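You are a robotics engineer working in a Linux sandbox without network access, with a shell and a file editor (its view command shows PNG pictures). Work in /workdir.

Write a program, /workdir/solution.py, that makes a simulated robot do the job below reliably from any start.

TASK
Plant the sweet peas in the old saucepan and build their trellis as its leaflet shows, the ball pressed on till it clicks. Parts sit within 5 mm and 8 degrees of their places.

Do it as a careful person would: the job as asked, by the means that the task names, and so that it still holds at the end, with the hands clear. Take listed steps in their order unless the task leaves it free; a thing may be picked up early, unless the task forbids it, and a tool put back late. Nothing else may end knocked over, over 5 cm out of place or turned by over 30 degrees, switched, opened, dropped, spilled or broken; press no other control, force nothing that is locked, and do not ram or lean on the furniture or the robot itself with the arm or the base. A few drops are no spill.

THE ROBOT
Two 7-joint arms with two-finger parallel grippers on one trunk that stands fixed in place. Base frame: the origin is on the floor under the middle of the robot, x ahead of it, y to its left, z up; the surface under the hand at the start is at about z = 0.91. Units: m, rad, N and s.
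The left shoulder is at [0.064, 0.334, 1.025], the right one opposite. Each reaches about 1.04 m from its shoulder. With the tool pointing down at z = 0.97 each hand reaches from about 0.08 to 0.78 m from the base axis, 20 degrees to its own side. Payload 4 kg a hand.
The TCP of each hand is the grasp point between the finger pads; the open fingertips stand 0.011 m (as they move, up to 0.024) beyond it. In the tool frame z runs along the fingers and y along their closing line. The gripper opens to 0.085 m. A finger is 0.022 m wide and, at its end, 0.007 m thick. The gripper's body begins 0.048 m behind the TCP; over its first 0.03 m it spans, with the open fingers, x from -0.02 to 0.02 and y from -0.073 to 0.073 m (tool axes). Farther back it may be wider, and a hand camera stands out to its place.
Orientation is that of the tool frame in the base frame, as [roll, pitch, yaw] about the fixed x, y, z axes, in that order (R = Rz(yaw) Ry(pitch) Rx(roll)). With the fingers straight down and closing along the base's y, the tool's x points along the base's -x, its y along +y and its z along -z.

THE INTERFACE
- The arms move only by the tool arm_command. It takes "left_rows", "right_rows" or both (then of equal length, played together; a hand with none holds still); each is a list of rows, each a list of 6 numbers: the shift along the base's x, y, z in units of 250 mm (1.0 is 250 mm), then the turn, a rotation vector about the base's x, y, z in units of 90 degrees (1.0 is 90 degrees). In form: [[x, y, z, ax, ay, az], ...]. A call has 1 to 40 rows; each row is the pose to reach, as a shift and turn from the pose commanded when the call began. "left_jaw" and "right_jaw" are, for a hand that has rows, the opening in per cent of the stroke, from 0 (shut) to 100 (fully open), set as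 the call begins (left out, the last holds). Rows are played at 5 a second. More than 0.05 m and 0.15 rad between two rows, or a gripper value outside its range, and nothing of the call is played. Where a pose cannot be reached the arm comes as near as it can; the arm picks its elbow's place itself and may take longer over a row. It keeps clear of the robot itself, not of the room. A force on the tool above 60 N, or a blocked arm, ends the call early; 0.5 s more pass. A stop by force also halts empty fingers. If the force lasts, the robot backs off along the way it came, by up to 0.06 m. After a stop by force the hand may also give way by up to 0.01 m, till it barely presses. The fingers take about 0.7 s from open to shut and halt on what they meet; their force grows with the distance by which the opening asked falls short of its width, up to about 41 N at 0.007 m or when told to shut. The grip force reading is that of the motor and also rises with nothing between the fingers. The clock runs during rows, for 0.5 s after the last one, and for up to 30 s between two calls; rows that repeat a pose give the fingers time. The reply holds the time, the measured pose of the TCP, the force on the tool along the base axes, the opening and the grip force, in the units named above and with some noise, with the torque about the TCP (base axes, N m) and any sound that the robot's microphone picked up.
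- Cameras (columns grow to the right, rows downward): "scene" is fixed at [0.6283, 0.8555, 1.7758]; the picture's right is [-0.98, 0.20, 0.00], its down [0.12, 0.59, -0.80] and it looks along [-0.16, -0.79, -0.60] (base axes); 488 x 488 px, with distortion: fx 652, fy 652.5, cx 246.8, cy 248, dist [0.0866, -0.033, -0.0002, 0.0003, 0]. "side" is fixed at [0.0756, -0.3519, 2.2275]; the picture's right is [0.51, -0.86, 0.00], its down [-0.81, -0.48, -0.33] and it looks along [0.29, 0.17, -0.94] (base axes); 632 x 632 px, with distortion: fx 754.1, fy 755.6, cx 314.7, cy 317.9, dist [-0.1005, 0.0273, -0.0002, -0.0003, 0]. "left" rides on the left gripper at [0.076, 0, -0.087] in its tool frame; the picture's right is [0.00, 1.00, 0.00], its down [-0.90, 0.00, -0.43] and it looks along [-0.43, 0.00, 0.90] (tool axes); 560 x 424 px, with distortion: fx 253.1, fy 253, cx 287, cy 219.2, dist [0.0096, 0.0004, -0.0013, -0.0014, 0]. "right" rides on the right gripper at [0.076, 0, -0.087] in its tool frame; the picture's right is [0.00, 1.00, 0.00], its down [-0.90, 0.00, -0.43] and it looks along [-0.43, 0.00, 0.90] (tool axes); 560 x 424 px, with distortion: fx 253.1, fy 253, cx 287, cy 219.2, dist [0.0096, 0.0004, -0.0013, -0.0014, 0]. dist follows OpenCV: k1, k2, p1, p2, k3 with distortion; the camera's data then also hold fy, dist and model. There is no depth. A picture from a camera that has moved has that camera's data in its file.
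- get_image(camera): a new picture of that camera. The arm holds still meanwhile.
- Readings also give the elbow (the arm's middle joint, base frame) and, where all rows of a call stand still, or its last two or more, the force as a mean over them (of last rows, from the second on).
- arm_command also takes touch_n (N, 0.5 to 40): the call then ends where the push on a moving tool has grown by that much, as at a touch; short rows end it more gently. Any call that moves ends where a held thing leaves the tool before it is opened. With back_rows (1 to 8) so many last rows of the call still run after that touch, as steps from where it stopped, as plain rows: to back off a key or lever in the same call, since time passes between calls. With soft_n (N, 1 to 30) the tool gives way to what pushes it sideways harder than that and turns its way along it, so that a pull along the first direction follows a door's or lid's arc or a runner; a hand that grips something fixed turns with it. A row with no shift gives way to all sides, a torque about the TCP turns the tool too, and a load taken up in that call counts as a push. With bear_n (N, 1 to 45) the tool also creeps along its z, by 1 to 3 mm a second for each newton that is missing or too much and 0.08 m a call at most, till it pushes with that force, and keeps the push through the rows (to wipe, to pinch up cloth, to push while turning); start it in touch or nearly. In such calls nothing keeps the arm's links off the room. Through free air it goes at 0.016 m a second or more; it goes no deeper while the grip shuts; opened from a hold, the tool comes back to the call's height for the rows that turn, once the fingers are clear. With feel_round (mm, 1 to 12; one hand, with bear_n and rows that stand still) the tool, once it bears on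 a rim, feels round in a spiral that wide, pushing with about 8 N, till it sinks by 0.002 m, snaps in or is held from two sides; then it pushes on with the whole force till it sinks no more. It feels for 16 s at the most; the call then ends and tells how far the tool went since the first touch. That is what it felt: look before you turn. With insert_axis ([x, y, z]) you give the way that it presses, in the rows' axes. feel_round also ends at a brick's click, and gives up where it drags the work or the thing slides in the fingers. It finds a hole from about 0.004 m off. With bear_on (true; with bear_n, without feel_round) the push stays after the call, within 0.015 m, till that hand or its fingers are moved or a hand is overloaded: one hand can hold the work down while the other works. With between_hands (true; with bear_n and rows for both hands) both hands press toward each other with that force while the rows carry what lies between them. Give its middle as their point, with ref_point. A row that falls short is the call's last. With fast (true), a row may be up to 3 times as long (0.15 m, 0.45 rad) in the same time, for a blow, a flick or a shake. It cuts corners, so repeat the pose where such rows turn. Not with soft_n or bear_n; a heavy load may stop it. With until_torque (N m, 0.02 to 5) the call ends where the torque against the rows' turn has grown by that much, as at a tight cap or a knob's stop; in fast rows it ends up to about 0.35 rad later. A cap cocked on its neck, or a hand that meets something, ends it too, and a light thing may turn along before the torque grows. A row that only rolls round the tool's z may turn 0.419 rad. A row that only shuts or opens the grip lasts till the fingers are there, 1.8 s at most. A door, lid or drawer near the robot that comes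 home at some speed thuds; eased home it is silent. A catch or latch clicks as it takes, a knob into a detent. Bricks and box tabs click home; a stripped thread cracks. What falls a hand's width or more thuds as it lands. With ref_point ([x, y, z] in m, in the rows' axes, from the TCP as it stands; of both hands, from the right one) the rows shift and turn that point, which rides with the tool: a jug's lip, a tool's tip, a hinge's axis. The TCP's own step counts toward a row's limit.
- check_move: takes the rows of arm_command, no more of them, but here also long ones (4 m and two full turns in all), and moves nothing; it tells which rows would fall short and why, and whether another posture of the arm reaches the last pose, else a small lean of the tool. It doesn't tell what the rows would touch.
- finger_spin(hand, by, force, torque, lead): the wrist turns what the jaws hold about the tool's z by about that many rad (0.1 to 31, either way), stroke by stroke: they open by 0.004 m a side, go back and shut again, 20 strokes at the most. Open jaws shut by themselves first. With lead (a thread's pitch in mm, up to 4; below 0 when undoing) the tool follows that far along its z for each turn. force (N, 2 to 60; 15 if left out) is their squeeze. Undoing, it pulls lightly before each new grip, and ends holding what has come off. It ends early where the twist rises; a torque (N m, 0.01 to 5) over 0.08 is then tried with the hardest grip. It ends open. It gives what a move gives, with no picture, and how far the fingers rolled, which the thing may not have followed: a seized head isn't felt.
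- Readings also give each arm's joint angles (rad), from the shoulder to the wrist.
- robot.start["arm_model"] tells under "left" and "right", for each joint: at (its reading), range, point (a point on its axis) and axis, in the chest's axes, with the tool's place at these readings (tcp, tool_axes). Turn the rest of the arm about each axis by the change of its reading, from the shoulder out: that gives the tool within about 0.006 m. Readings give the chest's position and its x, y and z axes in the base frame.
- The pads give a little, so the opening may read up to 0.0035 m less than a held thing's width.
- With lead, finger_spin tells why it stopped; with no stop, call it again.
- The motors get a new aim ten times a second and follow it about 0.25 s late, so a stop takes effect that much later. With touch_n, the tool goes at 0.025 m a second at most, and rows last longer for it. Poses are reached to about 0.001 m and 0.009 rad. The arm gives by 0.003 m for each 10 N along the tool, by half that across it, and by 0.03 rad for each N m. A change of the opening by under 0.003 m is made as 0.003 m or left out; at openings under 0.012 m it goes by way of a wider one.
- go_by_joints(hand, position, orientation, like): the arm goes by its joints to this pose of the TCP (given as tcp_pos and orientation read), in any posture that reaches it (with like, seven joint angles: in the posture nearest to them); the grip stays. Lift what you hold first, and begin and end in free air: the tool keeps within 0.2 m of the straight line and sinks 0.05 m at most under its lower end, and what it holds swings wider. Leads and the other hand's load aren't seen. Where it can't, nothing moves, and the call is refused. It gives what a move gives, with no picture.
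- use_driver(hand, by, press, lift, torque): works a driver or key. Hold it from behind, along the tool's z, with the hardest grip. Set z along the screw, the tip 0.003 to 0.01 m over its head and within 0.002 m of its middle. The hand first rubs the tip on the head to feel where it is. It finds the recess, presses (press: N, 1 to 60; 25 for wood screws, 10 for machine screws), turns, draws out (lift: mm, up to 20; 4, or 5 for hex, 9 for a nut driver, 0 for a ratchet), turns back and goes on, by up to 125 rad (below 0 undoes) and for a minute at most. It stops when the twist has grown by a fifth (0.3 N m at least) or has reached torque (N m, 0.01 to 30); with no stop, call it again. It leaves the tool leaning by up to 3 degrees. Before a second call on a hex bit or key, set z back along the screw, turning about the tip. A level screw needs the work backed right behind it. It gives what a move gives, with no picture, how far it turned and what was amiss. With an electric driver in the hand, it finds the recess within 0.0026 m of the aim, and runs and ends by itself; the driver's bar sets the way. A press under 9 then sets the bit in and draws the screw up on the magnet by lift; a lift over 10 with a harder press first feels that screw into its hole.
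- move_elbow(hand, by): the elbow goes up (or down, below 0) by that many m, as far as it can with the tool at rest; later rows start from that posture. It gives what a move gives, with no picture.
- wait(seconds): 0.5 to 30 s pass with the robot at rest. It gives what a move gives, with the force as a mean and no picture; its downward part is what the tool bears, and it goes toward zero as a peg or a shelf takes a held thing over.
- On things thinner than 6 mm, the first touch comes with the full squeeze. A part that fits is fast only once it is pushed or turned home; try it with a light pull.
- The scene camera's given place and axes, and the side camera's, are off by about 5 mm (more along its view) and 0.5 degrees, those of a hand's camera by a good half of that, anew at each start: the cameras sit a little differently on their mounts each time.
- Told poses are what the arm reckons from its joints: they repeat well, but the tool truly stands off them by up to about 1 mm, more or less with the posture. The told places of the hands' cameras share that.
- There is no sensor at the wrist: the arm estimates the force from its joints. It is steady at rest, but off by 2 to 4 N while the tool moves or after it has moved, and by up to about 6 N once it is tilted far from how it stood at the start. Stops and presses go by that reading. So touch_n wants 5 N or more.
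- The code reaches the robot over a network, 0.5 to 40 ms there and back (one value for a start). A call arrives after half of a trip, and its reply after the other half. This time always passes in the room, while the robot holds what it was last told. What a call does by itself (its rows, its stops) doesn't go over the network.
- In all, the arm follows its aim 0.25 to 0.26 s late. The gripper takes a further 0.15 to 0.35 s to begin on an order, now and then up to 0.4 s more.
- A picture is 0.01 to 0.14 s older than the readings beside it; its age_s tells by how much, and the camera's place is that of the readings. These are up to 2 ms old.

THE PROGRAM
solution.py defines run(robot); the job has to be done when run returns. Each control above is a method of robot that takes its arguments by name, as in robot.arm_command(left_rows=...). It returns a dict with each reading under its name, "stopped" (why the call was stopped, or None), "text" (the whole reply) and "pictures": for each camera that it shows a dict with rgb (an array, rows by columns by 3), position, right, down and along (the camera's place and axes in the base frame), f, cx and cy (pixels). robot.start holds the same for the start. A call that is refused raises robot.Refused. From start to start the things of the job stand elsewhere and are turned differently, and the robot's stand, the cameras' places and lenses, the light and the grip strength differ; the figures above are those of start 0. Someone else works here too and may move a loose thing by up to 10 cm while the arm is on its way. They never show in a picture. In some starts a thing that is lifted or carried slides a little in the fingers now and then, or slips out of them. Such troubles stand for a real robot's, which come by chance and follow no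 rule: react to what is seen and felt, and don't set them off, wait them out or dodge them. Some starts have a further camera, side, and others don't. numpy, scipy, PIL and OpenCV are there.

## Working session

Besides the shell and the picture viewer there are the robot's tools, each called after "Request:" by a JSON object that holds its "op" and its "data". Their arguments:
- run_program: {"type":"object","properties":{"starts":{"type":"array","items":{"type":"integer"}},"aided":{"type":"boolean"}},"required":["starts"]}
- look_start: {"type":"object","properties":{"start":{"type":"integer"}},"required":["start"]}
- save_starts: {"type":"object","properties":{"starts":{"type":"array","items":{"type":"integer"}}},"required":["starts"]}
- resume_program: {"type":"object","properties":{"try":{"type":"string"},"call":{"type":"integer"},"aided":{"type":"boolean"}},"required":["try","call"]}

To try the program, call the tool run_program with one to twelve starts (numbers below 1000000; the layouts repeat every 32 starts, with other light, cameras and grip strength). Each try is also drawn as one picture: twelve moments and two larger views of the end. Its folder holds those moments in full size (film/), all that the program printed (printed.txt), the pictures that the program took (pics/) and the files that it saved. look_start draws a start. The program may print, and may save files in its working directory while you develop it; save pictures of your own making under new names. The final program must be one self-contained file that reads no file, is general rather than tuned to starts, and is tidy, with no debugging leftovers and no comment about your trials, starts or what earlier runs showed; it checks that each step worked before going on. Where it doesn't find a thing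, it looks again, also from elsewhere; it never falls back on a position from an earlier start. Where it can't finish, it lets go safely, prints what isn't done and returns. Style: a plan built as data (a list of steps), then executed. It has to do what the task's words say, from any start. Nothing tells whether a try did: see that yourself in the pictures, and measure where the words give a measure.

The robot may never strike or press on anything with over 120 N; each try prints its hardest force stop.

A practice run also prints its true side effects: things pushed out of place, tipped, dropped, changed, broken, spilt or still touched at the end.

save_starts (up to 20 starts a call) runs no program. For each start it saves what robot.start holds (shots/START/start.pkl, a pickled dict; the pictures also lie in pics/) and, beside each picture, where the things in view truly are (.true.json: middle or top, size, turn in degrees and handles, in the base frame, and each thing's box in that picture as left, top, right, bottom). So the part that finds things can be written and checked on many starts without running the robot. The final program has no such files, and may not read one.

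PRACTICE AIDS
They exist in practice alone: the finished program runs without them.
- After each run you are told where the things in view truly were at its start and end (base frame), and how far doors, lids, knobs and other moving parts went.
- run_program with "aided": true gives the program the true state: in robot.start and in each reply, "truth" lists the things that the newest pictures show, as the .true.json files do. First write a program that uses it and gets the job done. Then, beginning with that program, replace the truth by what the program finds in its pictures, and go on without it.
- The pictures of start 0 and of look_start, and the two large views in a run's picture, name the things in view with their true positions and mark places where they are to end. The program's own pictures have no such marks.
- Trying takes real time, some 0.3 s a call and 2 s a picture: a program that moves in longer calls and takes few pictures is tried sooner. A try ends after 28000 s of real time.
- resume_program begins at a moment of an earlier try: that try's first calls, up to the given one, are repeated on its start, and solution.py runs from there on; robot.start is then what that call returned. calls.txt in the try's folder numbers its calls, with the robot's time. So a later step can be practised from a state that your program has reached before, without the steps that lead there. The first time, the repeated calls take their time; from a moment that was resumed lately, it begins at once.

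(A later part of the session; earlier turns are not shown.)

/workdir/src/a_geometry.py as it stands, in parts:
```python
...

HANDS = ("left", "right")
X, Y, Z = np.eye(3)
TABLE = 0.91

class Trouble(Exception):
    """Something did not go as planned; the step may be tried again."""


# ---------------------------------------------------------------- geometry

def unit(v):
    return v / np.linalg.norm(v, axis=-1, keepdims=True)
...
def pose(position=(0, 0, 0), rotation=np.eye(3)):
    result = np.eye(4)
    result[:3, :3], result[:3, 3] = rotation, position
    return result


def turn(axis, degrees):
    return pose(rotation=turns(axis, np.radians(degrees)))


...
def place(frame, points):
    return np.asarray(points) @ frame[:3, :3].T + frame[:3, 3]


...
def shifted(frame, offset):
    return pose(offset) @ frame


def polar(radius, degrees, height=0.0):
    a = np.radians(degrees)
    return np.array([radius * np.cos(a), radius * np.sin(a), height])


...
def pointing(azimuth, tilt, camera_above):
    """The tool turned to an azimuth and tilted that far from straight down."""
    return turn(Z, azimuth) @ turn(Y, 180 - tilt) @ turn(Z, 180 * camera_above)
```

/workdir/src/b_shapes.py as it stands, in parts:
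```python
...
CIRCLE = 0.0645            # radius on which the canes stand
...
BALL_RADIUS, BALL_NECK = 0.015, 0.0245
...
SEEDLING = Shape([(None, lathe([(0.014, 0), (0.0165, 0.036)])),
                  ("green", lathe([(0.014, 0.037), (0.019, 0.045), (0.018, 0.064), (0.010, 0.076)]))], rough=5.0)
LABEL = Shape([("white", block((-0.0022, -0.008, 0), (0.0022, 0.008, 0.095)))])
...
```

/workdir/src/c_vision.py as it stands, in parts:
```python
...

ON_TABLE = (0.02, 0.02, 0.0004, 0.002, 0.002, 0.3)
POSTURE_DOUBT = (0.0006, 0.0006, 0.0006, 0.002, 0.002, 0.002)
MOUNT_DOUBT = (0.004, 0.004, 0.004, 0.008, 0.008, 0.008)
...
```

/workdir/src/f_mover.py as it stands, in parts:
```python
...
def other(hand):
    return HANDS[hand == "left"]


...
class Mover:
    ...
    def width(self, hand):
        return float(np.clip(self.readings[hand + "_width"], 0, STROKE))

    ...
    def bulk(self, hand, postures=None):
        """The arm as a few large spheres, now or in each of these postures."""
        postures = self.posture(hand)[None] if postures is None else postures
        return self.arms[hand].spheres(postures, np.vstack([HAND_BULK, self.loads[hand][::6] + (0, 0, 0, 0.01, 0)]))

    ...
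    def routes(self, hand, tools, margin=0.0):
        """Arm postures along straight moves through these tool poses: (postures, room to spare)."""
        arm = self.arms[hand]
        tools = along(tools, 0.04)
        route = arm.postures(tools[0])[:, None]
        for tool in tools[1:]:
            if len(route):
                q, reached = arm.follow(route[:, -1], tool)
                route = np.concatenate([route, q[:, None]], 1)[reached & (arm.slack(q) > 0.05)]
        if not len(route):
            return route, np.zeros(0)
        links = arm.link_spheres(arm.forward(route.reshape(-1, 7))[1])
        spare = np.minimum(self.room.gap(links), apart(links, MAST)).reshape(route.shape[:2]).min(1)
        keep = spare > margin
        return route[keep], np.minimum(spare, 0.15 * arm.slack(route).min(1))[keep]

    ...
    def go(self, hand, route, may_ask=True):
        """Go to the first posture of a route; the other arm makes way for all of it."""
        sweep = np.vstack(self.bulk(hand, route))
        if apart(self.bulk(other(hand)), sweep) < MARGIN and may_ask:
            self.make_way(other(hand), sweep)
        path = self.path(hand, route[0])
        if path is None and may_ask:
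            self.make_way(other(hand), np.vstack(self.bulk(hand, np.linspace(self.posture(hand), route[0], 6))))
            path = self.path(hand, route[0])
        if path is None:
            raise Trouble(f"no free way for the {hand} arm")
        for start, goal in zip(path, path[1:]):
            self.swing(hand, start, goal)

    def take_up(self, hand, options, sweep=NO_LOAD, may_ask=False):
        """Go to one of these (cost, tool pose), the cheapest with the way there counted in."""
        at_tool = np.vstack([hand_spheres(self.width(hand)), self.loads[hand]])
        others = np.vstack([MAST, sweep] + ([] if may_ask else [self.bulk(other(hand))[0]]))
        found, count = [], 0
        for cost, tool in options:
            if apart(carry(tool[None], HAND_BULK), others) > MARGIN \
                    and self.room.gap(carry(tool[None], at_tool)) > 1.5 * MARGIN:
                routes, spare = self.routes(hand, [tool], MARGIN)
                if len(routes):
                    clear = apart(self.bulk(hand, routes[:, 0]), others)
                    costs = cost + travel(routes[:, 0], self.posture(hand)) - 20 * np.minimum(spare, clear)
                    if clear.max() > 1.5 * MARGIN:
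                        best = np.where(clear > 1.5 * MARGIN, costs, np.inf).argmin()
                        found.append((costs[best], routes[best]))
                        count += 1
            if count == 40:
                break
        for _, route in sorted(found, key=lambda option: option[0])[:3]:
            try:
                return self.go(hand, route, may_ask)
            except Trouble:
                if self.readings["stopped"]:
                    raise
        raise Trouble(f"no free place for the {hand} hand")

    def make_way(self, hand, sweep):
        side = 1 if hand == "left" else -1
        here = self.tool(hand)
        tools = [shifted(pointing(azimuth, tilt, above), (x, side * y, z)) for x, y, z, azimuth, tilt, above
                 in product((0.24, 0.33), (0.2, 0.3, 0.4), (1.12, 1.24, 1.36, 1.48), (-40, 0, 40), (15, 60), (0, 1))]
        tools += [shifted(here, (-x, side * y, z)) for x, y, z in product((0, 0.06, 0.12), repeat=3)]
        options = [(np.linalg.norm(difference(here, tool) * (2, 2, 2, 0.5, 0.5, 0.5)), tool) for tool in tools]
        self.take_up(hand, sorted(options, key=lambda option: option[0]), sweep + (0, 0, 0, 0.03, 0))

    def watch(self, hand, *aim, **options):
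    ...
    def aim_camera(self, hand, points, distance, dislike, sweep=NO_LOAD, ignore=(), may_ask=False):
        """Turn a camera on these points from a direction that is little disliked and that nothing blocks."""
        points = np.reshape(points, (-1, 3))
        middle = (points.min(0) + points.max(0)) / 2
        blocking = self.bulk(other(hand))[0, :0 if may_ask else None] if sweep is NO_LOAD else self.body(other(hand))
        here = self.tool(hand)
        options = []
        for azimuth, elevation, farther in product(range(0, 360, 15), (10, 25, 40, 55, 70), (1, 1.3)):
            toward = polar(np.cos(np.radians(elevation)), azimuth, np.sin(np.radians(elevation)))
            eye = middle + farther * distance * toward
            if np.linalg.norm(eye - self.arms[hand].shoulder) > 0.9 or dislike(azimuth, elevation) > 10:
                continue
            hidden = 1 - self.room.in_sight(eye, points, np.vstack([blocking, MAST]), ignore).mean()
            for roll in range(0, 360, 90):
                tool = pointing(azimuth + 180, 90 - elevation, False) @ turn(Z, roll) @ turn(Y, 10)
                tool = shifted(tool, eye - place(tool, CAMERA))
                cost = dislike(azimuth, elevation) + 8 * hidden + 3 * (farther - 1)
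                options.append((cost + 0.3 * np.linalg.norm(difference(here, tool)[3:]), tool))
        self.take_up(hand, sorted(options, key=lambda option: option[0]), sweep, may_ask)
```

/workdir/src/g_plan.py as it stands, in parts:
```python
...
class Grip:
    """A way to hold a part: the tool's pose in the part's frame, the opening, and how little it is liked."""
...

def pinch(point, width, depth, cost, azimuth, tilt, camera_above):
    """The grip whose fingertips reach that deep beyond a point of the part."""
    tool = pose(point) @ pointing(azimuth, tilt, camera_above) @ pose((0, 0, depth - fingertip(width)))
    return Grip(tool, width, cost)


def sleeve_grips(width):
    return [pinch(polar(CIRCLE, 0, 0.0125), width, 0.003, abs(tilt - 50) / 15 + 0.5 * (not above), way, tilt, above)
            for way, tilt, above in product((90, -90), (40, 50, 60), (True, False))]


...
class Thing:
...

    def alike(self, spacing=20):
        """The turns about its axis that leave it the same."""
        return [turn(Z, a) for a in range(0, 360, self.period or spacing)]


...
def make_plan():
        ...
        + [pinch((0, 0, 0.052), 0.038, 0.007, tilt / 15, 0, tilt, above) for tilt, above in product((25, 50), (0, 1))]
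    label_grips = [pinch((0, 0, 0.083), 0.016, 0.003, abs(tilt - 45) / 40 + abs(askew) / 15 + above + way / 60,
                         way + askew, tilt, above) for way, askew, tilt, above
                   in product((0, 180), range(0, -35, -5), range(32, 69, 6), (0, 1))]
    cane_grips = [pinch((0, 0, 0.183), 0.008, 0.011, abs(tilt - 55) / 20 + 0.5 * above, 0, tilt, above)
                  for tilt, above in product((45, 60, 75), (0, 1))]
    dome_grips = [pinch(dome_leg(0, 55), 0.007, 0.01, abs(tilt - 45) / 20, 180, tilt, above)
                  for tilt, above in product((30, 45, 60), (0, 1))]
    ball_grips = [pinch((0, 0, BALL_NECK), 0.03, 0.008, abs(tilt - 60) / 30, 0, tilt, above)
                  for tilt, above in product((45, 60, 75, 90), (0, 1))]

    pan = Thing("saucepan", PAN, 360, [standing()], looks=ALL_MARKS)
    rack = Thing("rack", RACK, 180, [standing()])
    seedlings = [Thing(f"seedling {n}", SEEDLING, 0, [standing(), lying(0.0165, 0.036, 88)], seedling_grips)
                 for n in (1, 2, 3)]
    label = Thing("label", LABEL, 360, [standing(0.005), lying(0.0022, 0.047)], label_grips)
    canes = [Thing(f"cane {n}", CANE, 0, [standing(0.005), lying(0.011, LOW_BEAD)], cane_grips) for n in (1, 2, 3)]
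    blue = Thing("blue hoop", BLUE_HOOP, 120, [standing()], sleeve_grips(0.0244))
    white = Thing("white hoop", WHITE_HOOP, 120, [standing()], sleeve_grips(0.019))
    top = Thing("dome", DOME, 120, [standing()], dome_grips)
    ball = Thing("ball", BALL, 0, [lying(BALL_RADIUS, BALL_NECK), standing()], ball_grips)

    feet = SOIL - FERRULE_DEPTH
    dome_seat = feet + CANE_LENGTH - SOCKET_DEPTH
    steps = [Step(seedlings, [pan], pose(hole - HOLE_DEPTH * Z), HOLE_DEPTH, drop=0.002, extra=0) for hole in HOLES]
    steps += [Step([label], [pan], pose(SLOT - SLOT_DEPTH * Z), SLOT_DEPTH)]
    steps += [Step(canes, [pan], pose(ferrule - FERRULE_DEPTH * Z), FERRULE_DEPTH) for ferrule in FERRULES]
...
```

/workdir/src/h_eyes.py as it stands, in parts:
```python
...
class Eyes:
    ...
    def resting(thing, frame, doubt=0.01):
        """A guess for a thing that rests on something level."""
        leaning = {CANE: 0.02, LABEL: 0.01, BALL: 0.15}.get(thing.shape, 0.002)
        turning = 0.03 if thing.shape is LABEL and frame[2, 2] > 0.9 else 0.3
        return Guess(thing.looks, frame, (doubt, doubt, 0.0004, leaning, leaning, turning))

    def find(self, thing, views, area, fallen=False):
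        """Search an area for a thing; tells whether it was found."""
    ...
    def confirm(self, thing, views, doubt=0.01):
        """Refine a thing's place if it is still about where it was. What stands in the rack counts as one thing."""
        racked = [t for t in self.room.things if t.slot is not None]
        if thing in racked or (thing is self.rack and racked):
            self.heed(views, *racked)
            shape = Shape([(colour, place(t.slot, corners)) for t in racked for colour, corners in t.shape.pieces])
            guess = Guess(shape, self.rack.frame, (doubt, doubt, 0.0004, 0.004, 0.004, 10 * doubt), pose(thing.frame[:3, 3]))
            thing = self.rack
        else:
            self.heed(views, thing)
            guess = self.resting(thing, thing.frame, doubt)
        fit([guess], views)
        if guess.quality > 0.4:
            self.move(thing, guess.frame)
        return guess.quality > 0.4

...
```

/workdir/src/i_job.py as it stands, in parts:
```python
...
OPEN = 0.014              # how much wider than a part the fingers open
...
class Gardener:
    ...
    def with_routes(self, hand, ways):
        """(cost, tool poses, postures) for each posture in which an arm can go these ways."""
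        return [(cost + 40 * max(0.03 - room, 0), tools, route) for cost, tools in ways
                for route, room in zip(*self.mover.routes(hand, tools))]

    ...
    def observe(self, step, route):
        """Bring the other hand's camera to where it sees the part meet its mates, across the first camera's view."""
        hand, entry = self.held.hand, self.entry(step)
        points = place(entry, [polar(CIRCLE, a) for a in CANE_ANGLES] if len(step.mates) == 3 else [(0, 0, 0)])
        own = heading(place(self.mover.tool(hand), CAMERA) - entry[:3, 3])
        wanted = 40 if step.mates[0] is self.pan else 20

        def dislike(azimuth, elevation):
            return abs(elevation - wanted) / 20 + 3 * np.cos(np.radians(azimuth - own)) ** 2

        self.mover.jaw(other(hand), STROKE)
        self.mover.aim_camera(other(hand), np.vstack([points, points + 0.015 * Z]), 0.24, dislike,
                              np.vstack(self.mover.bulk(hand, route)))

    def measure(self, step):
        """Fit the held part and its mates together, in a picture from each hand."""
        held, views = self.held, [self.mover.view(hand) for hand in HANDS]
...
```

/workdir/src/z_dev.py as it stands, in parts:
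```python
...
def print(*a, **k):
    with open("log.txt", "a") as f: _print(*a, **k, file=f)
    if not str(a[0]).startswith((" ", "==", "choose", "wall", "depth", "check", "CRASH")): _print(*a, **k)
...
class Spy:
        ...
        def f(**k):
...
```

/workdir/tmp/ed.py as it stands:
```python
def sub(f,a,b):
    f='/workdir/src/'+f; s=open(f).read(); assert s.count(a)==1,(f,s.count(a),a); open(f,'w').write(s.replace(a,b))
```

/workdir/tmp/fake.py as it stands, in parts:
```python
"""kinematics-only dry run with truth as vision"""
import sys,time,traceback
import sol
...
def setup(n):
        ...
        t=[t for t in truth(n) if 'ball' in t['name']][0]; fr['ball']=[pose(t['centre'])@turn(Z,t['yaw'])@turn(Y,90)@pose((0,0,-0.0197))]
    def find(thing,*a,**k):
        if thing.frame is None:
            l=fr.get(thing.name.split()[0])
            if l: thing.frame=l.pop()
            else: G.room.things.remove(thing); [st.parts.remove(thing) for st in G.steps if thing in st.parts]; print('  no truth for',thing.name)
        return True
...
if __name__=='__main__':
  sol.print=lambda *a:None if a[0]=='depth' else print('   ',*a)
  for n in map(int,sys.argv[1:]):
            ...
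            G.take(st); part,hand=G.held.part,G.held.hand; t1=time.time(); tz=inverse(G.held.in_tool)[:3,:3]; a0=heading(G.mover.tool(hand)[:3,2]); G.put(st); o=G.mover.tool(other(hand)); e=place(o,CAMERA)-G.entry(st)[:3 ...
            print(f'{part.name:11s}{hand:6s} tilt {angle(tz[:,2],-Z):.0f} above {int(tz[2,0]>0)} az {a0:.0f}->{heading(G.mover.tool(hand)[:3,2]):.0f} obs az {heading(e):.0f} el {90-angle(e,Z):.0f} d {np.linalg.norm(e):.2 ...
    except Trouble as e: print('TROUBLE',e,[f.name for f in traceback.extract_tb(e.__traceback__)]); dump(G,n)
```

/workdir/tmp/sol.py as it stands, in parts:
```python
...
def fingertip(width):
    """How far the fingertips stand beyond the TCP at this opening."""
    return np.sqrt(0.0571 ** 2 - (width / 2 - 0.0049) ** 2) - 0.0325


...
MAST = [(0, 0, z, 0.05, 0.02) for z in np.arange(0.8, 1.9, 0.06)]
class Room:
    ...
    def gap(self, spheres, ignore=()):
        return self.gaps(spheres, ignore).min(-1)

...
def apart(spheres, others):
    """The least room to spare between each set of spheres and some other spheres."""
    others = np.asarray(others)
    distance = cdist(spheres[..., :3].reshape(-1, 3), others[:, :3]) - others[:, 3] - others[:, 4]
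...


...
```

```bash
cd /workdir/tmp; python - <<'E'
from ed import sub
sub('g_plan.py','''def sleeve_grips(width):
    return [pinch(polar(CIRCLE, 0, 0.0125), width, 0.003, abs(tilt - 50) / 15 + 0.5 * (not above), way, tilt, above)
            for way, tilt, above in product((90, -90), (40, 50, 60), (True, False))]
''','''def hoop_grips(sleeve):
    """By a sleeve, or else by the ring between two sleeves; the fingers close along a radius."""
    grips = [pinch(polar(CIRCLE, 0, 0.0125), sleeve, 0.003, abs(tilt - 50) / 20 + 0.3 * (not above), way, tilt, above)
             for way, tilt, above in product((90, -90), (30, 40, 50, 60, 68), (0, 1))]
    return grips + [pinch(polar(CIRCLE, a, 0.004 + 0.009 * np.sin(np.radians(tilt))), 0.007, 0, 1.0, a + way, tilt, above)
                    for a, way, tilt, above in product((30, 60, 90), (90, -90), (0, 20, 40), (0, 1))]
''')
sub('g_plan.py','sleeve_grips(0.0244)','hoop_grips(0.0244)')
sub('g_plan.py','sleeve_grips(0.019)','hoop_grips(0.0186)')
sub('g_plan.py','''def pinch(point, width, depth, cost, azimuth, tilt, camera_above):
    """The grip whose fingertips reach that deep beyond a point of the part."""
    tool = pose(point) @ pointing(azimuth, tilt, camera_above) @ pose((0, 0, depth - fingertip(width)))
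    return Grip(tool, width, cost)''','''def pinch(point, width, depth, cost, azimuth, tilt, camera_above, roll=0):
    """The grip whose fingertips reach that deep beyond a point of the part."""
    tool = pose(point) @ pointing(azimuth, tilt, camera_above) @ turn(Z, roll)
    return Grip(tool @ pose((0, 0, depth - fingertip(width))), width, cost)''')
sub('g_plan.py','''    ball_grips = [pinch((0, 0, BALL_NECK), 0.03, 0.008, abs(tilt - 60) / 30, 0, tilt, above)
                  for tilt, above in product((45, 60, 75, 90), (0, 1))]
''','''    ball_grips = [pinch((0, 0, BALL_NECK), 0.03, depth, abs(tilt - 60) / 30 + abs(roll) / 30 + (depth < 0.008), 0, tilt, above, roll)
                  for depth, tilt, above, roll in product((0.008, 0.004), (45, 60, 75, 88), (0, 1), (0, -25, 25))]
    ball_grips += [pinch((0, 0, 0.02), 0.0395, 0.008, 3, 0, 90, 0, roll) for roll in (-90, 90)]
''')
sub('g_plan.py','def alike(self, spacing=20):','def alike(self, spacing=15):')
sub('b_shapes.py','[(0.014, 0.037), (0.019, 0.045), (0.018, 0.064), (0.010, 0.076)]','[(0.014, 0.040), (0.019, 0.048), (0.018, 0.067), (0.010, 0.080)]')
sub('h_eyes.py','(doubt, doubt, 0.0004, leaning, leaning, turning)','(doubt, doubt, 0.0001, leaning, leaning, turning)')
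sub('h_eyes.py','(doubt, doubt, 0.0004, 0.004, 0.004, 10 * doubt)','(doubt, doubt, 0.0001, 0.003, 0.003, 10 * doubt)')
sub('c_vision.py','ON_TABLE = (0.02, 0.02, 0.0004, 0.002, 0.002, 0.3)\n','')
sub('i_job.py','''        return [(cost + 40 * max(0.03 - room, 0), tools, route) for cost, tools in ways
                for route, room in zip(*self.mover.routes(hand, tools))]''','''        options = []
        for cost, tools in ways:
            across = max(-SIDES[hand] * place(tools[1], -0.2 * Z)[1], 0)
            options += [(cost + 5 * across + 40 * max(0.03 - room, 0), tools, route)
                        for route, room in zip(*self.mover.routes(hand, tools))]
        return options''')
sub('a_geometry.py','HANDS = ("left", "right")\n','HANDS = ("left", "right")\nSIDES = {"left": 1, "right": -1}\n')
sub('f_mover.py','''        spare = np.minimum(self.room.gap(links), apart(links, MAST))''','''        fixed = MAST + [(*self.arms[other(hand)].shoulder + z * Z, 0.06, 0.04) for z in (0, 0.1, 0.2, 0.3)]
        spare = np.minimum(self.room.gap(links), apart(links, fixed))''')
sub('f_mover.py','''        side = 1 if hand == "left" else -1
        here = self.tool(hand)
        tools = [shifted(pointing(azimuth, tilt, above), (x, side * y, z)) for x, y, z, azimuth, tilt, above
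                 in product((0.24, 0.33), (0.2, 0.3, 0.4), (1.12, 1.24, 1.36, 1.48), (-40, 0, 40), (15, 60), (0, 1))]
''','''        side, here = SIDES[hand], self.tool(hand)
        tools = [shifted(pointing(azimuth, tilt, above), (x, side * y, z)) for x, y, z, azimuth, tilt, above
                 in product((0.24, 0.33), (0.2, 0.3, 0.4), np.arange(1.12, 1.7, 0.12), (-40, 0, 40), (15, 60), (0, 1))]
''')
sub('f_mover.py','''        self.take_up(hand, sorted(options, key=lambda option: option[0]), sweep + (0, 0, 0, 0.03, 0))
''','''        options.sort(key=lambda option: option[0])
        try:
            self.take_up(hand, options, sweep + (0, 0, 0, 0.03, 0))
        except NoRoom:
            self.take_up(hand, options, sweep)
''')
sub('f_mover.py','''            except Trouble:
                if self.readings["stopped"]:
                    raise
        raise Trouble(f"no free place''','''            except NoRoom:
                continue
        raise NoRoom(f"no free place''')
sub('f_mover.py','raise Trouble(f"no free way','raise NoRoom(f"no free way')
sub('f_mover.py','(10, 25, 40, 55, 70), (1, 1.3))','(10, 25, 40, 55, 70), (1, 1.3, 1.7))')
sub('a_geometry.py','''the step may be tried again."""
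''','''the step may be tried again."""


class NoRoom(Trouble):
    """The planner found no place or no way for an arm."""
''')
sub('i_job.py','''        self.mover.aim_camera(other(hand), np.vstack([points, points + 0.015 * Z]), 0.24, dislike,
                              np.vstack(self.mover.bulk(hand, route)))''','''        try:
            self.mover.aim_camera(other(hand), np.vstack([points, points + 0.015 * Z]), 0.24, dislike,
                                  np.vstack(self.mover.bulk(hand, route)))
        except NoRoom:
            print("The second camera finds no good place; going on with what it sees.")''')
s=open('fake.py').read()
s=s.replace("import sys,time,traceback","import sys,time,traceback,warnings; warnings.simplefilter('ignore')")
s=s.replace("    def find(thing,*a,**k):","    if 'rack' not in fr: fr['rack']=[pose(np.mean([f[:3,3] for f in fr['cane']+fr['label']],0)-0.005*Z,fr['label'][0][:3,:3])]\n    def find(thing,*a,**k):")
s=s.replace("a[0]=='depth'","a[0] in ('depth',)").replace("print(f'{part.name:11s}{hand:6s} tilt","print(f'{part.name:11s}{hand:6s} w{G.mover.width(hand)-OPEN/2:.3f} tilt")
open('fake.py','w').write(s)
E
cat > dry.sh <<'E'
#!/bin/bash
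cd /workdir/tmp; export OMP_NUM_THREADS=1 OPENBLAS_NUM_THREADS=1
python -u fake.py 0 1 2 3 4 5 6 7 > f1.txt 2>&1 &
python -u fake.py 8 9 10 11 12 13 14 15 > f2.txt 2>&1 &
wait
E
bash build.sh dev; time bash dry.sh;  cat f1.txt f2.txt | grep -v "^seedling\|^survey\|^depth\|^cane.*right\|^label.*right" | sed 's/above /a/; s/ sim.*//' | cut -c1-120
```

```text
== 0 wall -0.499 back 0.665
TROUBLE no grip fits the label ['<module>', 'take', 'choose']
== 1 wall -0.549 back 0.715
TROUBLE no grip fits the blue hoop ['<module>', 'take', 'choose']
== 2 wall -0.499 back 0.667
blue hoop  left   w0.023 tilt 40 a0 az -106->-92 obs az 180 el 28 d 0.23 cpu 2.4+1.4
white hoop right  w0.018 tilt 50 a1 az -70->28 obs az 72 el 11 d 0.25 cpu 2.5+1.4
dome       right  w0.007 tilt 45 a0 az 59->58 obs az 116 el 27 d 0.24 cpu 0.2+1.2
ball       right  w0.029 tilt 88 a0 az -2->43 obs az 120 el 27 d 0.24 cpu 4.0+1.7
== 3 wall -0.599 back 0.719
blue hoop  left   w0.023 tilt 60 a1 az -85->-90 obs az 164 el 28 d 0.23 cpu 0.6+1.6
white hoop right  w0.018 tilt 30 a1 az 176->-30 obs az 132 el 28 d 0.23 cpu 2.5+1.1
dome       right  w0.007 tilt 45 a1 az 69->60 obs az 132 el 28 d 0.23 cpu 5.5+1.8
ball       right  w0.029 tilt 60 a1 az 136->75 obs az 150 el 27 d 0.24 cpu 4.2+1.2
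== 4 wall -0.499 back 0.717
blue hoop  left   w0.023 tilt 50 a1 az -96->-90 obs az 164 el 28 d 0.23 cpu 0.3+1.5
white hoop right  w0.018 tilt 30 a1 az -109->30 obs az 71 el 26 d 0.25 cpu 2.7+1.3
dome       right  w0.007 tilt 45 a1 az 60->60 obs az 132 el 28 d 0.23 cpu 0.5+1.6
ball       right  w0.029 tilt 88 a0 az 176->30 obs az 135 el 27 d 0.24 cpu 3.4+1.5
== 5 wall -0.499 back 0.669
blue hoop  left   w0.023 tilt 50 a1 az -92->-90 obs az 164 el 44 d 0.23 cpu 0.4+1.4
white hoop right  w0.018 tilt 50 a1 az -160->-30 obs az 101 el 27 d 0.24 cpu 2.2+1.1
dome       right  w0.007 tilt 45 a1 az 61->60 obs az 132 el 28 d 0.23 cpu 1.8+3.5
ball       right  w0.029 tilt 60 a0 az 19->15 obs az 105 el 27 d 0.24 cpu 3.0+1.0
== 6 wall -0.499 back 0.717
blue hoop  left   w0.023 tilt 50 a1 az -105->-88 obs az 164 el 28 d 0.23 cpu 0.2+1.4
white hoop right  w0.007 tilt 20 a0 az 153->32 obs az 132 el 28 d 0.23 cpu 2.8+1.2
dome       right  w0.007 tilt 45 a0 az 76->62 obs az 132 el 28 d 0.23 cpu 0.6+1.0
ball       right  w0.029 tilt 60 a0 az -137->62 obs az 150 el 27 d 0.24 cpu 3.3+1.0
== 7 wall -0.549 back 0.665
blue hoop  left   w0.023 tilt 50 a1 az -93->-90 obs az -116 el 27 d 0.24 cpu 0.8+1.5
white hoop right  w0.018 tilt 50 a1 az -92->-30 obs az 101 el 27 d 0.24 cpu 2.2+1.2
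dome       right  w0.007 tilt 45 a1 az 47->60 obs az 132 el 28 d 0.23 cpu 1.2+2.1
ball       left   w0.029 tilt 60 a1 az -114->-105 obs az 165 el 41 d 0.24 cpu 4.2+1.4
== 8 wall -0.499 back 0.711
blue hoop  left   w0.023 tilt 50 a1 az -67->-90 obs az 164 el 28 d 0.23 cpu 0.5+1.4
white hoop right  w0.018 tilt 50 a1 az -40->30 obs az 71 el 26 d 0.25 cpu 2.8+1.6
dome       right  w0.007 tilt 45 a0 az 61->60 obs az 132 el 28 d 0.23 cpu 0.2+1.1
ball       right  w0.029 tilt 60 a0 az 10->30 obs az 135 el 27 d 0.24 cpu 3.5+1.1
== 9 wall -0.499 back 0.715
blue hoop  left   w0.023 tilt 60 a1 az -90->-93 obs az 163 el 28 d 0.23 cpu 1.7+1.4
white hoop right  w0.007 tilt 20 a0 az 158->27 obs az 132 el 28 d 0.24 cpu 2.4+1.2
dome       right  w0.007 tilt 45 a0 az 64->57 obs az 132 el 28 d 0.24 cpu 0.6+1.5
ball       right  w0.029 tilt 88 a0 az -146->57 obs az 135 el 27 d 0.24 cpu 2.2+1.3
== 10 wall -0.599 back 0.715
   !! line unreachable right -0.006422702489186527
blue hoop  left   w0.023 tilt 60 a1 az -85->-90 obs az -180 el 28 d 0.23 cpu 1.9+1.6
white hoop right  w0.018 tilt 30 a1 az 30->30 obs az 71 el 26 d 0.25 cpu 2.8+1.3
dome       right  w0.007 tilt 45 a1 az 60->60 obs az 116 el 27 d 0.24 cpu 0.8+0.9
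ball       right  w0.029 tilt 75 a1 az -113->-15 obs az 75 el 27 d 0.24 cpu 4.1+0.9
== 11 wall -0.599 back 0.613
blue hoop  left   w0.023 tilt 50 a1 az -76->-90 obs az -116 el 27 d 0.24 cpu 1.5+1.8
white hoop right  w0.018 tilt 50 a1 az -132->30 obs az 71 el 26 d 0.25 cpu 2.6+1.2
dome       right  w0.007 tilt 30 a0 az 178->60 obs az 148 el 28 d 0.23 cpu 1.0+0.9
TROUBLE no grip fits the ball ['<module>', 'take', 'choose']
== 12 wall -0.499 back 0.663
blue hoop  left   w0.023 tilt 50 a1 az -69->-90 obs az -180 el 28 d 0.23 cpu 0.6+1.8
white hoop right  w0.007 tilt 20 a1 az -53->60 obs az 71 el 26 d 0.25 cpu 2.3+1.3
dome       right  w0.007 tilt 45 a1 az 66->60 obs az 132 el 28 d 0.23 cpu 0.2+1.0
ball       right  w0.029 tilt 88 a0 az 25->45 obs az 135 el 27 d 0.24 cpu 3.4+1.2
== 13 wall -0.499 back 0.675
blue hoop  left   w0.023 tilt 50 a1 az -92->-90 obs az -180 el 28 d 0.23 cpu 0.5+1.6
white hoop right  w0.018 tilt 40 a1 az -170->-30 obs az 132 el 28 d 0.23 cpu 2.6+1.1
dome       right  w0.007 tilt 45 a1 az 50->60 obs az 132 el 28 d 0.23 cpu 0.7+2.3
ball       right  w0.029 tilt 88 a0 az 52->15 obs az 120 el 27 d 0.24 cpu 5.5+1.7
== 14 wall -0.499 back 0.667
blue hoop  left   w0.023 tilt 40 a0 az -106->-90 obs az -180 el 28 d 0.23 cpu 1.2+1.5
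white hoop right  w0.018 tilt 40 a1 az -126->30 obs az 56 el 26 d 0.25 cpu 3.0+1.3
dome       right  w0.007 tilt 45 a0 az 60->60 obs az 132 el 28 d 0.23 cpu 0.2+1.6
ball       right  w0.029 tilt 88 a0 az -142->45 obs az 135 el 27 d 0.24 cpu 2.2+1.5
== 15 wall -0.549 back 0.667
blue hoop  left   w0.023 tilt 50 a1 az -103->-91 obs az -116 el 27 d 0.24 cpu 1.0+1.5
white hoop right  w0.018 tilt 40 a1 az -104->-31 obs az 132 el 28 d 0.23 cpu 2.5+1.1
dome       right  w0.007 tilt 30 a1 az 55->59 obs az 132 el 28 d 0.23 cpu 0.6+1.5
ball       right  w0.029 tilt 75 a0 az 81->14 obs az 120 el 27 d 0.24 cpu 3.7+1.0
real	4m44.201s
user	9m7.112s
sys	0m0.667s
```

```bash
cd /workdir; ls; ls src tmp runs; wc -l src/*; cat tmp/build.sh
```

```text
pics
runs
shots
solution.py
src
start0
tmp
runs:
002_start0
003_start0
004_start8
005_start0
006_start0
007_start0
008_start0
009_start0
010_start0
011_start0
012_start0
013_start0
014_start0
015_start0
016_start0
017_start0
018_start0
019_start2

src:
a_geometry.py
b_shapes.py
c_vision.py
d_arm.py
e_room.py
f_mover.py
g_plan.py
h_eyes.py
i_job.py
z_dev.py

tmp:
a.png
arm0.py
b.png
build.sh
cam.py
col.py
crop.py
dev.py
diag.py
dry.sh
ed.py
f1.txt
f2.txt
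fake.py
kin.py
ld.py
lib0.py
lib1.py
mont.py
scene_0.png
scene_1.png
show.py
side_0.png
side_1.png
sol.py
t1.py
t2.py
t3.py
t4.py
t5.py
t6.py
t7.py
t8.py
t9.py
topview.py
truth.py
   98 src/a_geometry.py
  114 src/b_shapes.py
  280 src/c_vision.py
  126 src/d_arm.py
   83 src/e_room.py
  300 src/f_mover.py
  102 src/g_plan.py
  162 src/h_eyes.py
  274 src/i_job.py
  117 src/z_dev.py
 1656 total
#!/bin/bash
# build.sh            -> tmp/sol.py only
# build.sh dev [state.pkl] -> solution.py with the dev logger ; build.sh final -> clean solution.py
cd /workdir; cat src/[a-y]_*.py > tmp/sol.py
if [ "$1" = dev ]; then cat tmp/sol.py src/z_dev.py > solution.py
  if [ -n "$2" ]; then echo "RESUME = '$(base64 -w0 $2)'" >> solution.py; fi
  if [ -f tmp/extra.py ]; then cat tmp/extra.py >> solution.py; fi
fi
if [ "$1" = final ]; then cp tmp/sol.py solution.py; fi
```

```bash
cd /workdir; cat src/a_geometry.py src/b_shapes.py
```

```text
"""Plant the sweet peas in the saucepan and build their trellis, as the leaflet shows.

The hand cameras find each part by fitting its outline. A small planner picks the
hand, the grip and the arm's posture. One hand carries the part while both cameras
line it up with its place. Lengths are in m, poses are 4 x 4 matrices.
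"""
from dataclasses import dataclass, field
from itertools import product

import cv2
import numpy as np
from scipy.spatial import ConvexHull, cKDTree
from scipy.spatial.distance import cdist
from scipy.spatial.transform import Rotation

HANDS = ("left", "right")
SIDES = {"left": 1, "right": -1}
X, Y, Z = np.eye(3)
TABLE = 0.91


class Trouble(Exception):
    """Something did not go as planned; the step may be tried again."""


class NoRoom(Trouble):
    """The planner found no place or no way for an arm."""


# ---------------------------------------------------------------- geometry

def unit(v):
    return v / np.linalg.norm(v, axis=-1, keepdims=True)


def turns(axis, angles):
    """Rotation matrices about one axis, for one angle or many (rad)."""
    x, y, z = axis
    k = np.array([[0, -z, y], [z, 0, -x], [-y, x, 0.0]])
    a = np.asarray(angles)[..., None, None]
    return np.eye(3) + np.sin(a) * k + (1 - np.cos(a)) * (k @ k)


def pose(position=(0, 0, 0), rotation=np.eye(3)):
    result = np.eye(4)
    result[:3, :3], result[:3, 3] = rotation, position
    return result


def turn(axis, degrees):
    return pose(rotation=turns(axis, np.radians(degrees)))


def twist(six):
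    """The pose of a shift and a rotation vector."""
    return pose(six[:3], Rotation.from_rotvec(six[3:]).as_matrix())


def inverse(frame):
    return np.linalg.inv(frame)


def place(frame, points):
    return np.asarray(points) @ frame[:3, :3].T + frame[:3, 3]


def difference(start, end):
    """The shift and the rotation vector from one pose to another, in base axes."""
    turned = Rotation.from_matrix(end[:3, :3] @ start[:3, :3].T)
    return np.r_[end[:3, 3] - start[:3, 3], turned.as_rotvec()]


def between(start, end, share):
    step = difference(start, end) * share
    return pose(start[:3, 3] + step[:3], twist(step)[:3, :3] @ start[:3, :3])


def shifted(frame, offset):
    return pose(offset) @ frame


def polar(radius, degrees, height=0.0):
    a = np.radians(degrees)
    return np.array([radius * np.cos(a), radius * np.sin(a), height])


def heading(v):
    return np.degrees(np.arctan2(v[1], v[0]))


def angle(a, b):
    return np.degrees(np.arccos(np.clip(unit(a) @ unit(b), -1, 1)))


def pointing(azimuth, tilt, camera_above):
    """The tool turned to an azimuth and tilted that far from straight down."""
    return turn(Z, azimuth) @ turn(Y, 180 - tilt) @ turn(Z, 180 * camera_above)


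# ---------------------------------------------------------------- shapes

def lathe(profile, foot=(0, 0, 0)):
    """Corners of an upright round body with this profile of (radius, height)."""
    return np.array([polar(r, a, z) for r, z in profile for a in range(0, 360, 12)]) + foot


def block(low, high):
    return np.array(list(product(*zip(low, high))), float)


def tube(path, radius):
    """Convex pieces of a round bar along a path."""
    path = np.array(path)
    tangents = unit(np.gradient(path, axis=0))
    side = unit(np.cross(tangents[0], tangents[len(path) // 2]))
    rings = [p + radius * turns(t, np.arange(16) * np.pi / 8) @ side for p, t in zip(path, tangents)]
    return [np.vstack(pair) for pair in zip(rings, rings[1:])]


def thin_out(points, cell):
    return points[np.unique(np.floor(points / cell).astype(int), axis=0, return_index=True)[1]]


class Shape:
    """A rigid body as convex pieces, each (colour, corners); a colour of None is not looked for."""

    def __init__(self, pieces, rough=1.0):
        self.pieces = [piece for piece in pieces if piece[0]]
        self.rough = rough
        self.solids = [corners for _, corners in pieces]
        skins = [(colour, self.skin(corners), corners.mean(0)) for colour, corners in pieces]
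        self.cloud = thin_out(np.vstack([skin for _, skin, _ in skins]), 0.0025)
        self.sparse = thin_out(self.cloud, 0.009)
        self.tree = cKDTree(self.cloud)
        self.low, self.high = self.cloud.min(0), self.cloud.max(0)
        self.middle = (self.low + self.high) / 2
        self.inner = {}
        for colour, skin, middle in skins:
            if colour:
                self.inner.setdefault(colour, []).append(middle + 0.7 * (skin - middle))

    @staticmethod
    def skin(corners):
        triangles = corners[ConvexHull(corners, qhull_options="QJ").simplices]
        areas = np.linalg.norm(np.cross(*(triangles[:, 1:] - triangles[:, :1]).transpose(1, 0, 2)), axis=1)
        random = np.random.default_rng(0)
        chosen = random.choice(len(triangles), int(areas.sum() / 6e-6) + 8, p=areas / areas.sum())
        return np.einsum("nk,nkd->nd", random.dirichlet([1, 1, 1], len(chosen)), triangles[chosen])


CIRCLE = 0.0645            # radius on which the canes stand
CANE_ANGLES = (0, 120, 240)
SOIL = 0.075               # heights in the pan, above the table
RIM = 0.105
HOLE_DEPTH, SLOT_DEPTH, FERRULE_DEPTH, SOCKET_DEPTH = 0.035, 0.035, 0.06, 0.016
CANE_LENGTH = 0.29
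LOW_BEAD, HIGH_BEAD = 0.148, 0.224
PEG_FOOT, PEG_TOP = 0.063, 0.076
BALL_RADIUS, BALL_NECK = 0.015, 0.0245
HOLES = [polar(0.040, a, SOIL) for a in (60, 300, 180)]
FERRULES = [polar(CIRCLE, a, SOIL) for a in CANE_ANGLES]
SLOT = np.array([-0.0638, -0.036, SOIL])
RACK_SLOTS = [pose((0, y, 0.005)) for y in (0.075, 0.025, -0.025, -0.075)]


def pan_wall():
    def stave(a):
        return np.array([polar(r, b, z) for r in (0.086, 0.0915) for b in (a, a + 15) for z in (SOIL, RIM)])
    return [(None, stave(a)) for a in range(0, 360, 15)]


def hoop(colour, sleeve):
    ring = tube([polar(CIRCLE, a, 0.008) for a in range(0, 361, 10)], 0.0035)
    sleeves = [lathe([(sleeve, 0), (sleeve, 0.016)], polar(CIRCLE, a)) for a in CANE_ANGLES]
    return Shape([(colour, piece) for piece in ring + sleeves])


def dome_leg(a, along):
    """A point on a leg of the dome, from the socket (0) to the hub (90)."""
    return polar(CIRCLE * np.cos(np.radians(along)), a, 0.023 + 0.034 * np.sin(np.radians(along)))


def dome():
    pieces = [lathe([(0.012, 0.050), (0.012, PEG_FOOT)]),
              lathe([(0.004, PEG_FOOT), (0.004, PEG_TOP - 0.002), (0.0025, PEG_TOP)])]
    for a in CANE_ANGLES:
        pieces.append(lathe([(0.009, 0), (0.009, 0.021), (0.004, 0.025)], polar(CIRCLE, a)))
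        pieces += tube([dome_leg(a, along) for along in range(0, 91, 10)], 0.0035)
    return Shape([("green", piece) for piece in pieces])


HANDLE = np.vstack([block((-0.011, 0.088, 0.068), (0.011, 0.089, 0.082)),
                    block((-0.011, 0.221, 0.090), (0.011, 0.223, 0.104))])
PAN = Shape([(None, lathe([(0.080, 0), (0.0915, 0.015), (0.0915, SOIL)])), (None, HANDLE)] + pan_wall())
SMALL_MARKS = Shape([("brass", lathe([(0.0086, -0.0002), (0.0086, 0)], p)) for p in FERRULES]
                    + [("black", block((-0.0028, -0.0084, -0.0002), (0.0028, 0.0084, 0)) + SLOT)])
ALL_MARKS = Shape(SMALL_MARKS.pieces + [("black", lathe([(0.0183, -0.0002), (0.0183, 0)], p)) for p in HOLES])
RACK = Shape([("wood", block((-0.04, -0.1, 0), (0.04, 0.1, 0.04)))], rough=3.0)
SEEDLING = Shape([(None, lathe([(0.014, 0), (0.0165, 0.036)])),
                  ("green", lathe([(0.014, 0.040), (0.019, 0.048), (0.018, 0.067), (0.010, 0.080)]))], rough=5.0)
LABEL = Shape([("white", block((-0.0022, -0.008, 0), (0.0022, 0.008, 0.095)))])
CANE = Shape([("straw", lathe([(0.002, 0), (0.005, 0.008), (0.005, LOW_BEAD - 0.005)])),
              ("straw", lathe([(0.00375, LOW_BEAD), (0.00375, CANE_LENGTH - 0.008), (0.0012, CANE_LENGTH)])),
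              ("green", lathe([(0.005, LOW_BEAD - 0.006), (0.011, LOW_BEAD - 0.002), (0.011, LOW_BEAD)])),
              ("green", lathe([(0.004, HIGH_BEAD - 0.007), (0.0066, HIGH_BEAD - 0.003), (0.004, HIGH_BEAD)]))])
BLUE_HOOP = hoop("blue", 0.0122)
WHITE_HOOP = hoop("white", 0.0095)
DOME = dome()
BALL = Shape([("yellow", lathe([(BALL_RADIUS * np.cos(a), BALL_NECK + BALL_RADIUS * np.sin(a))
                                for a in np.radians(np.arange(-84, 85, 12))])),
              ("yellow", lathe([(0.009, 0), (0.009, 0.015)]))])
```

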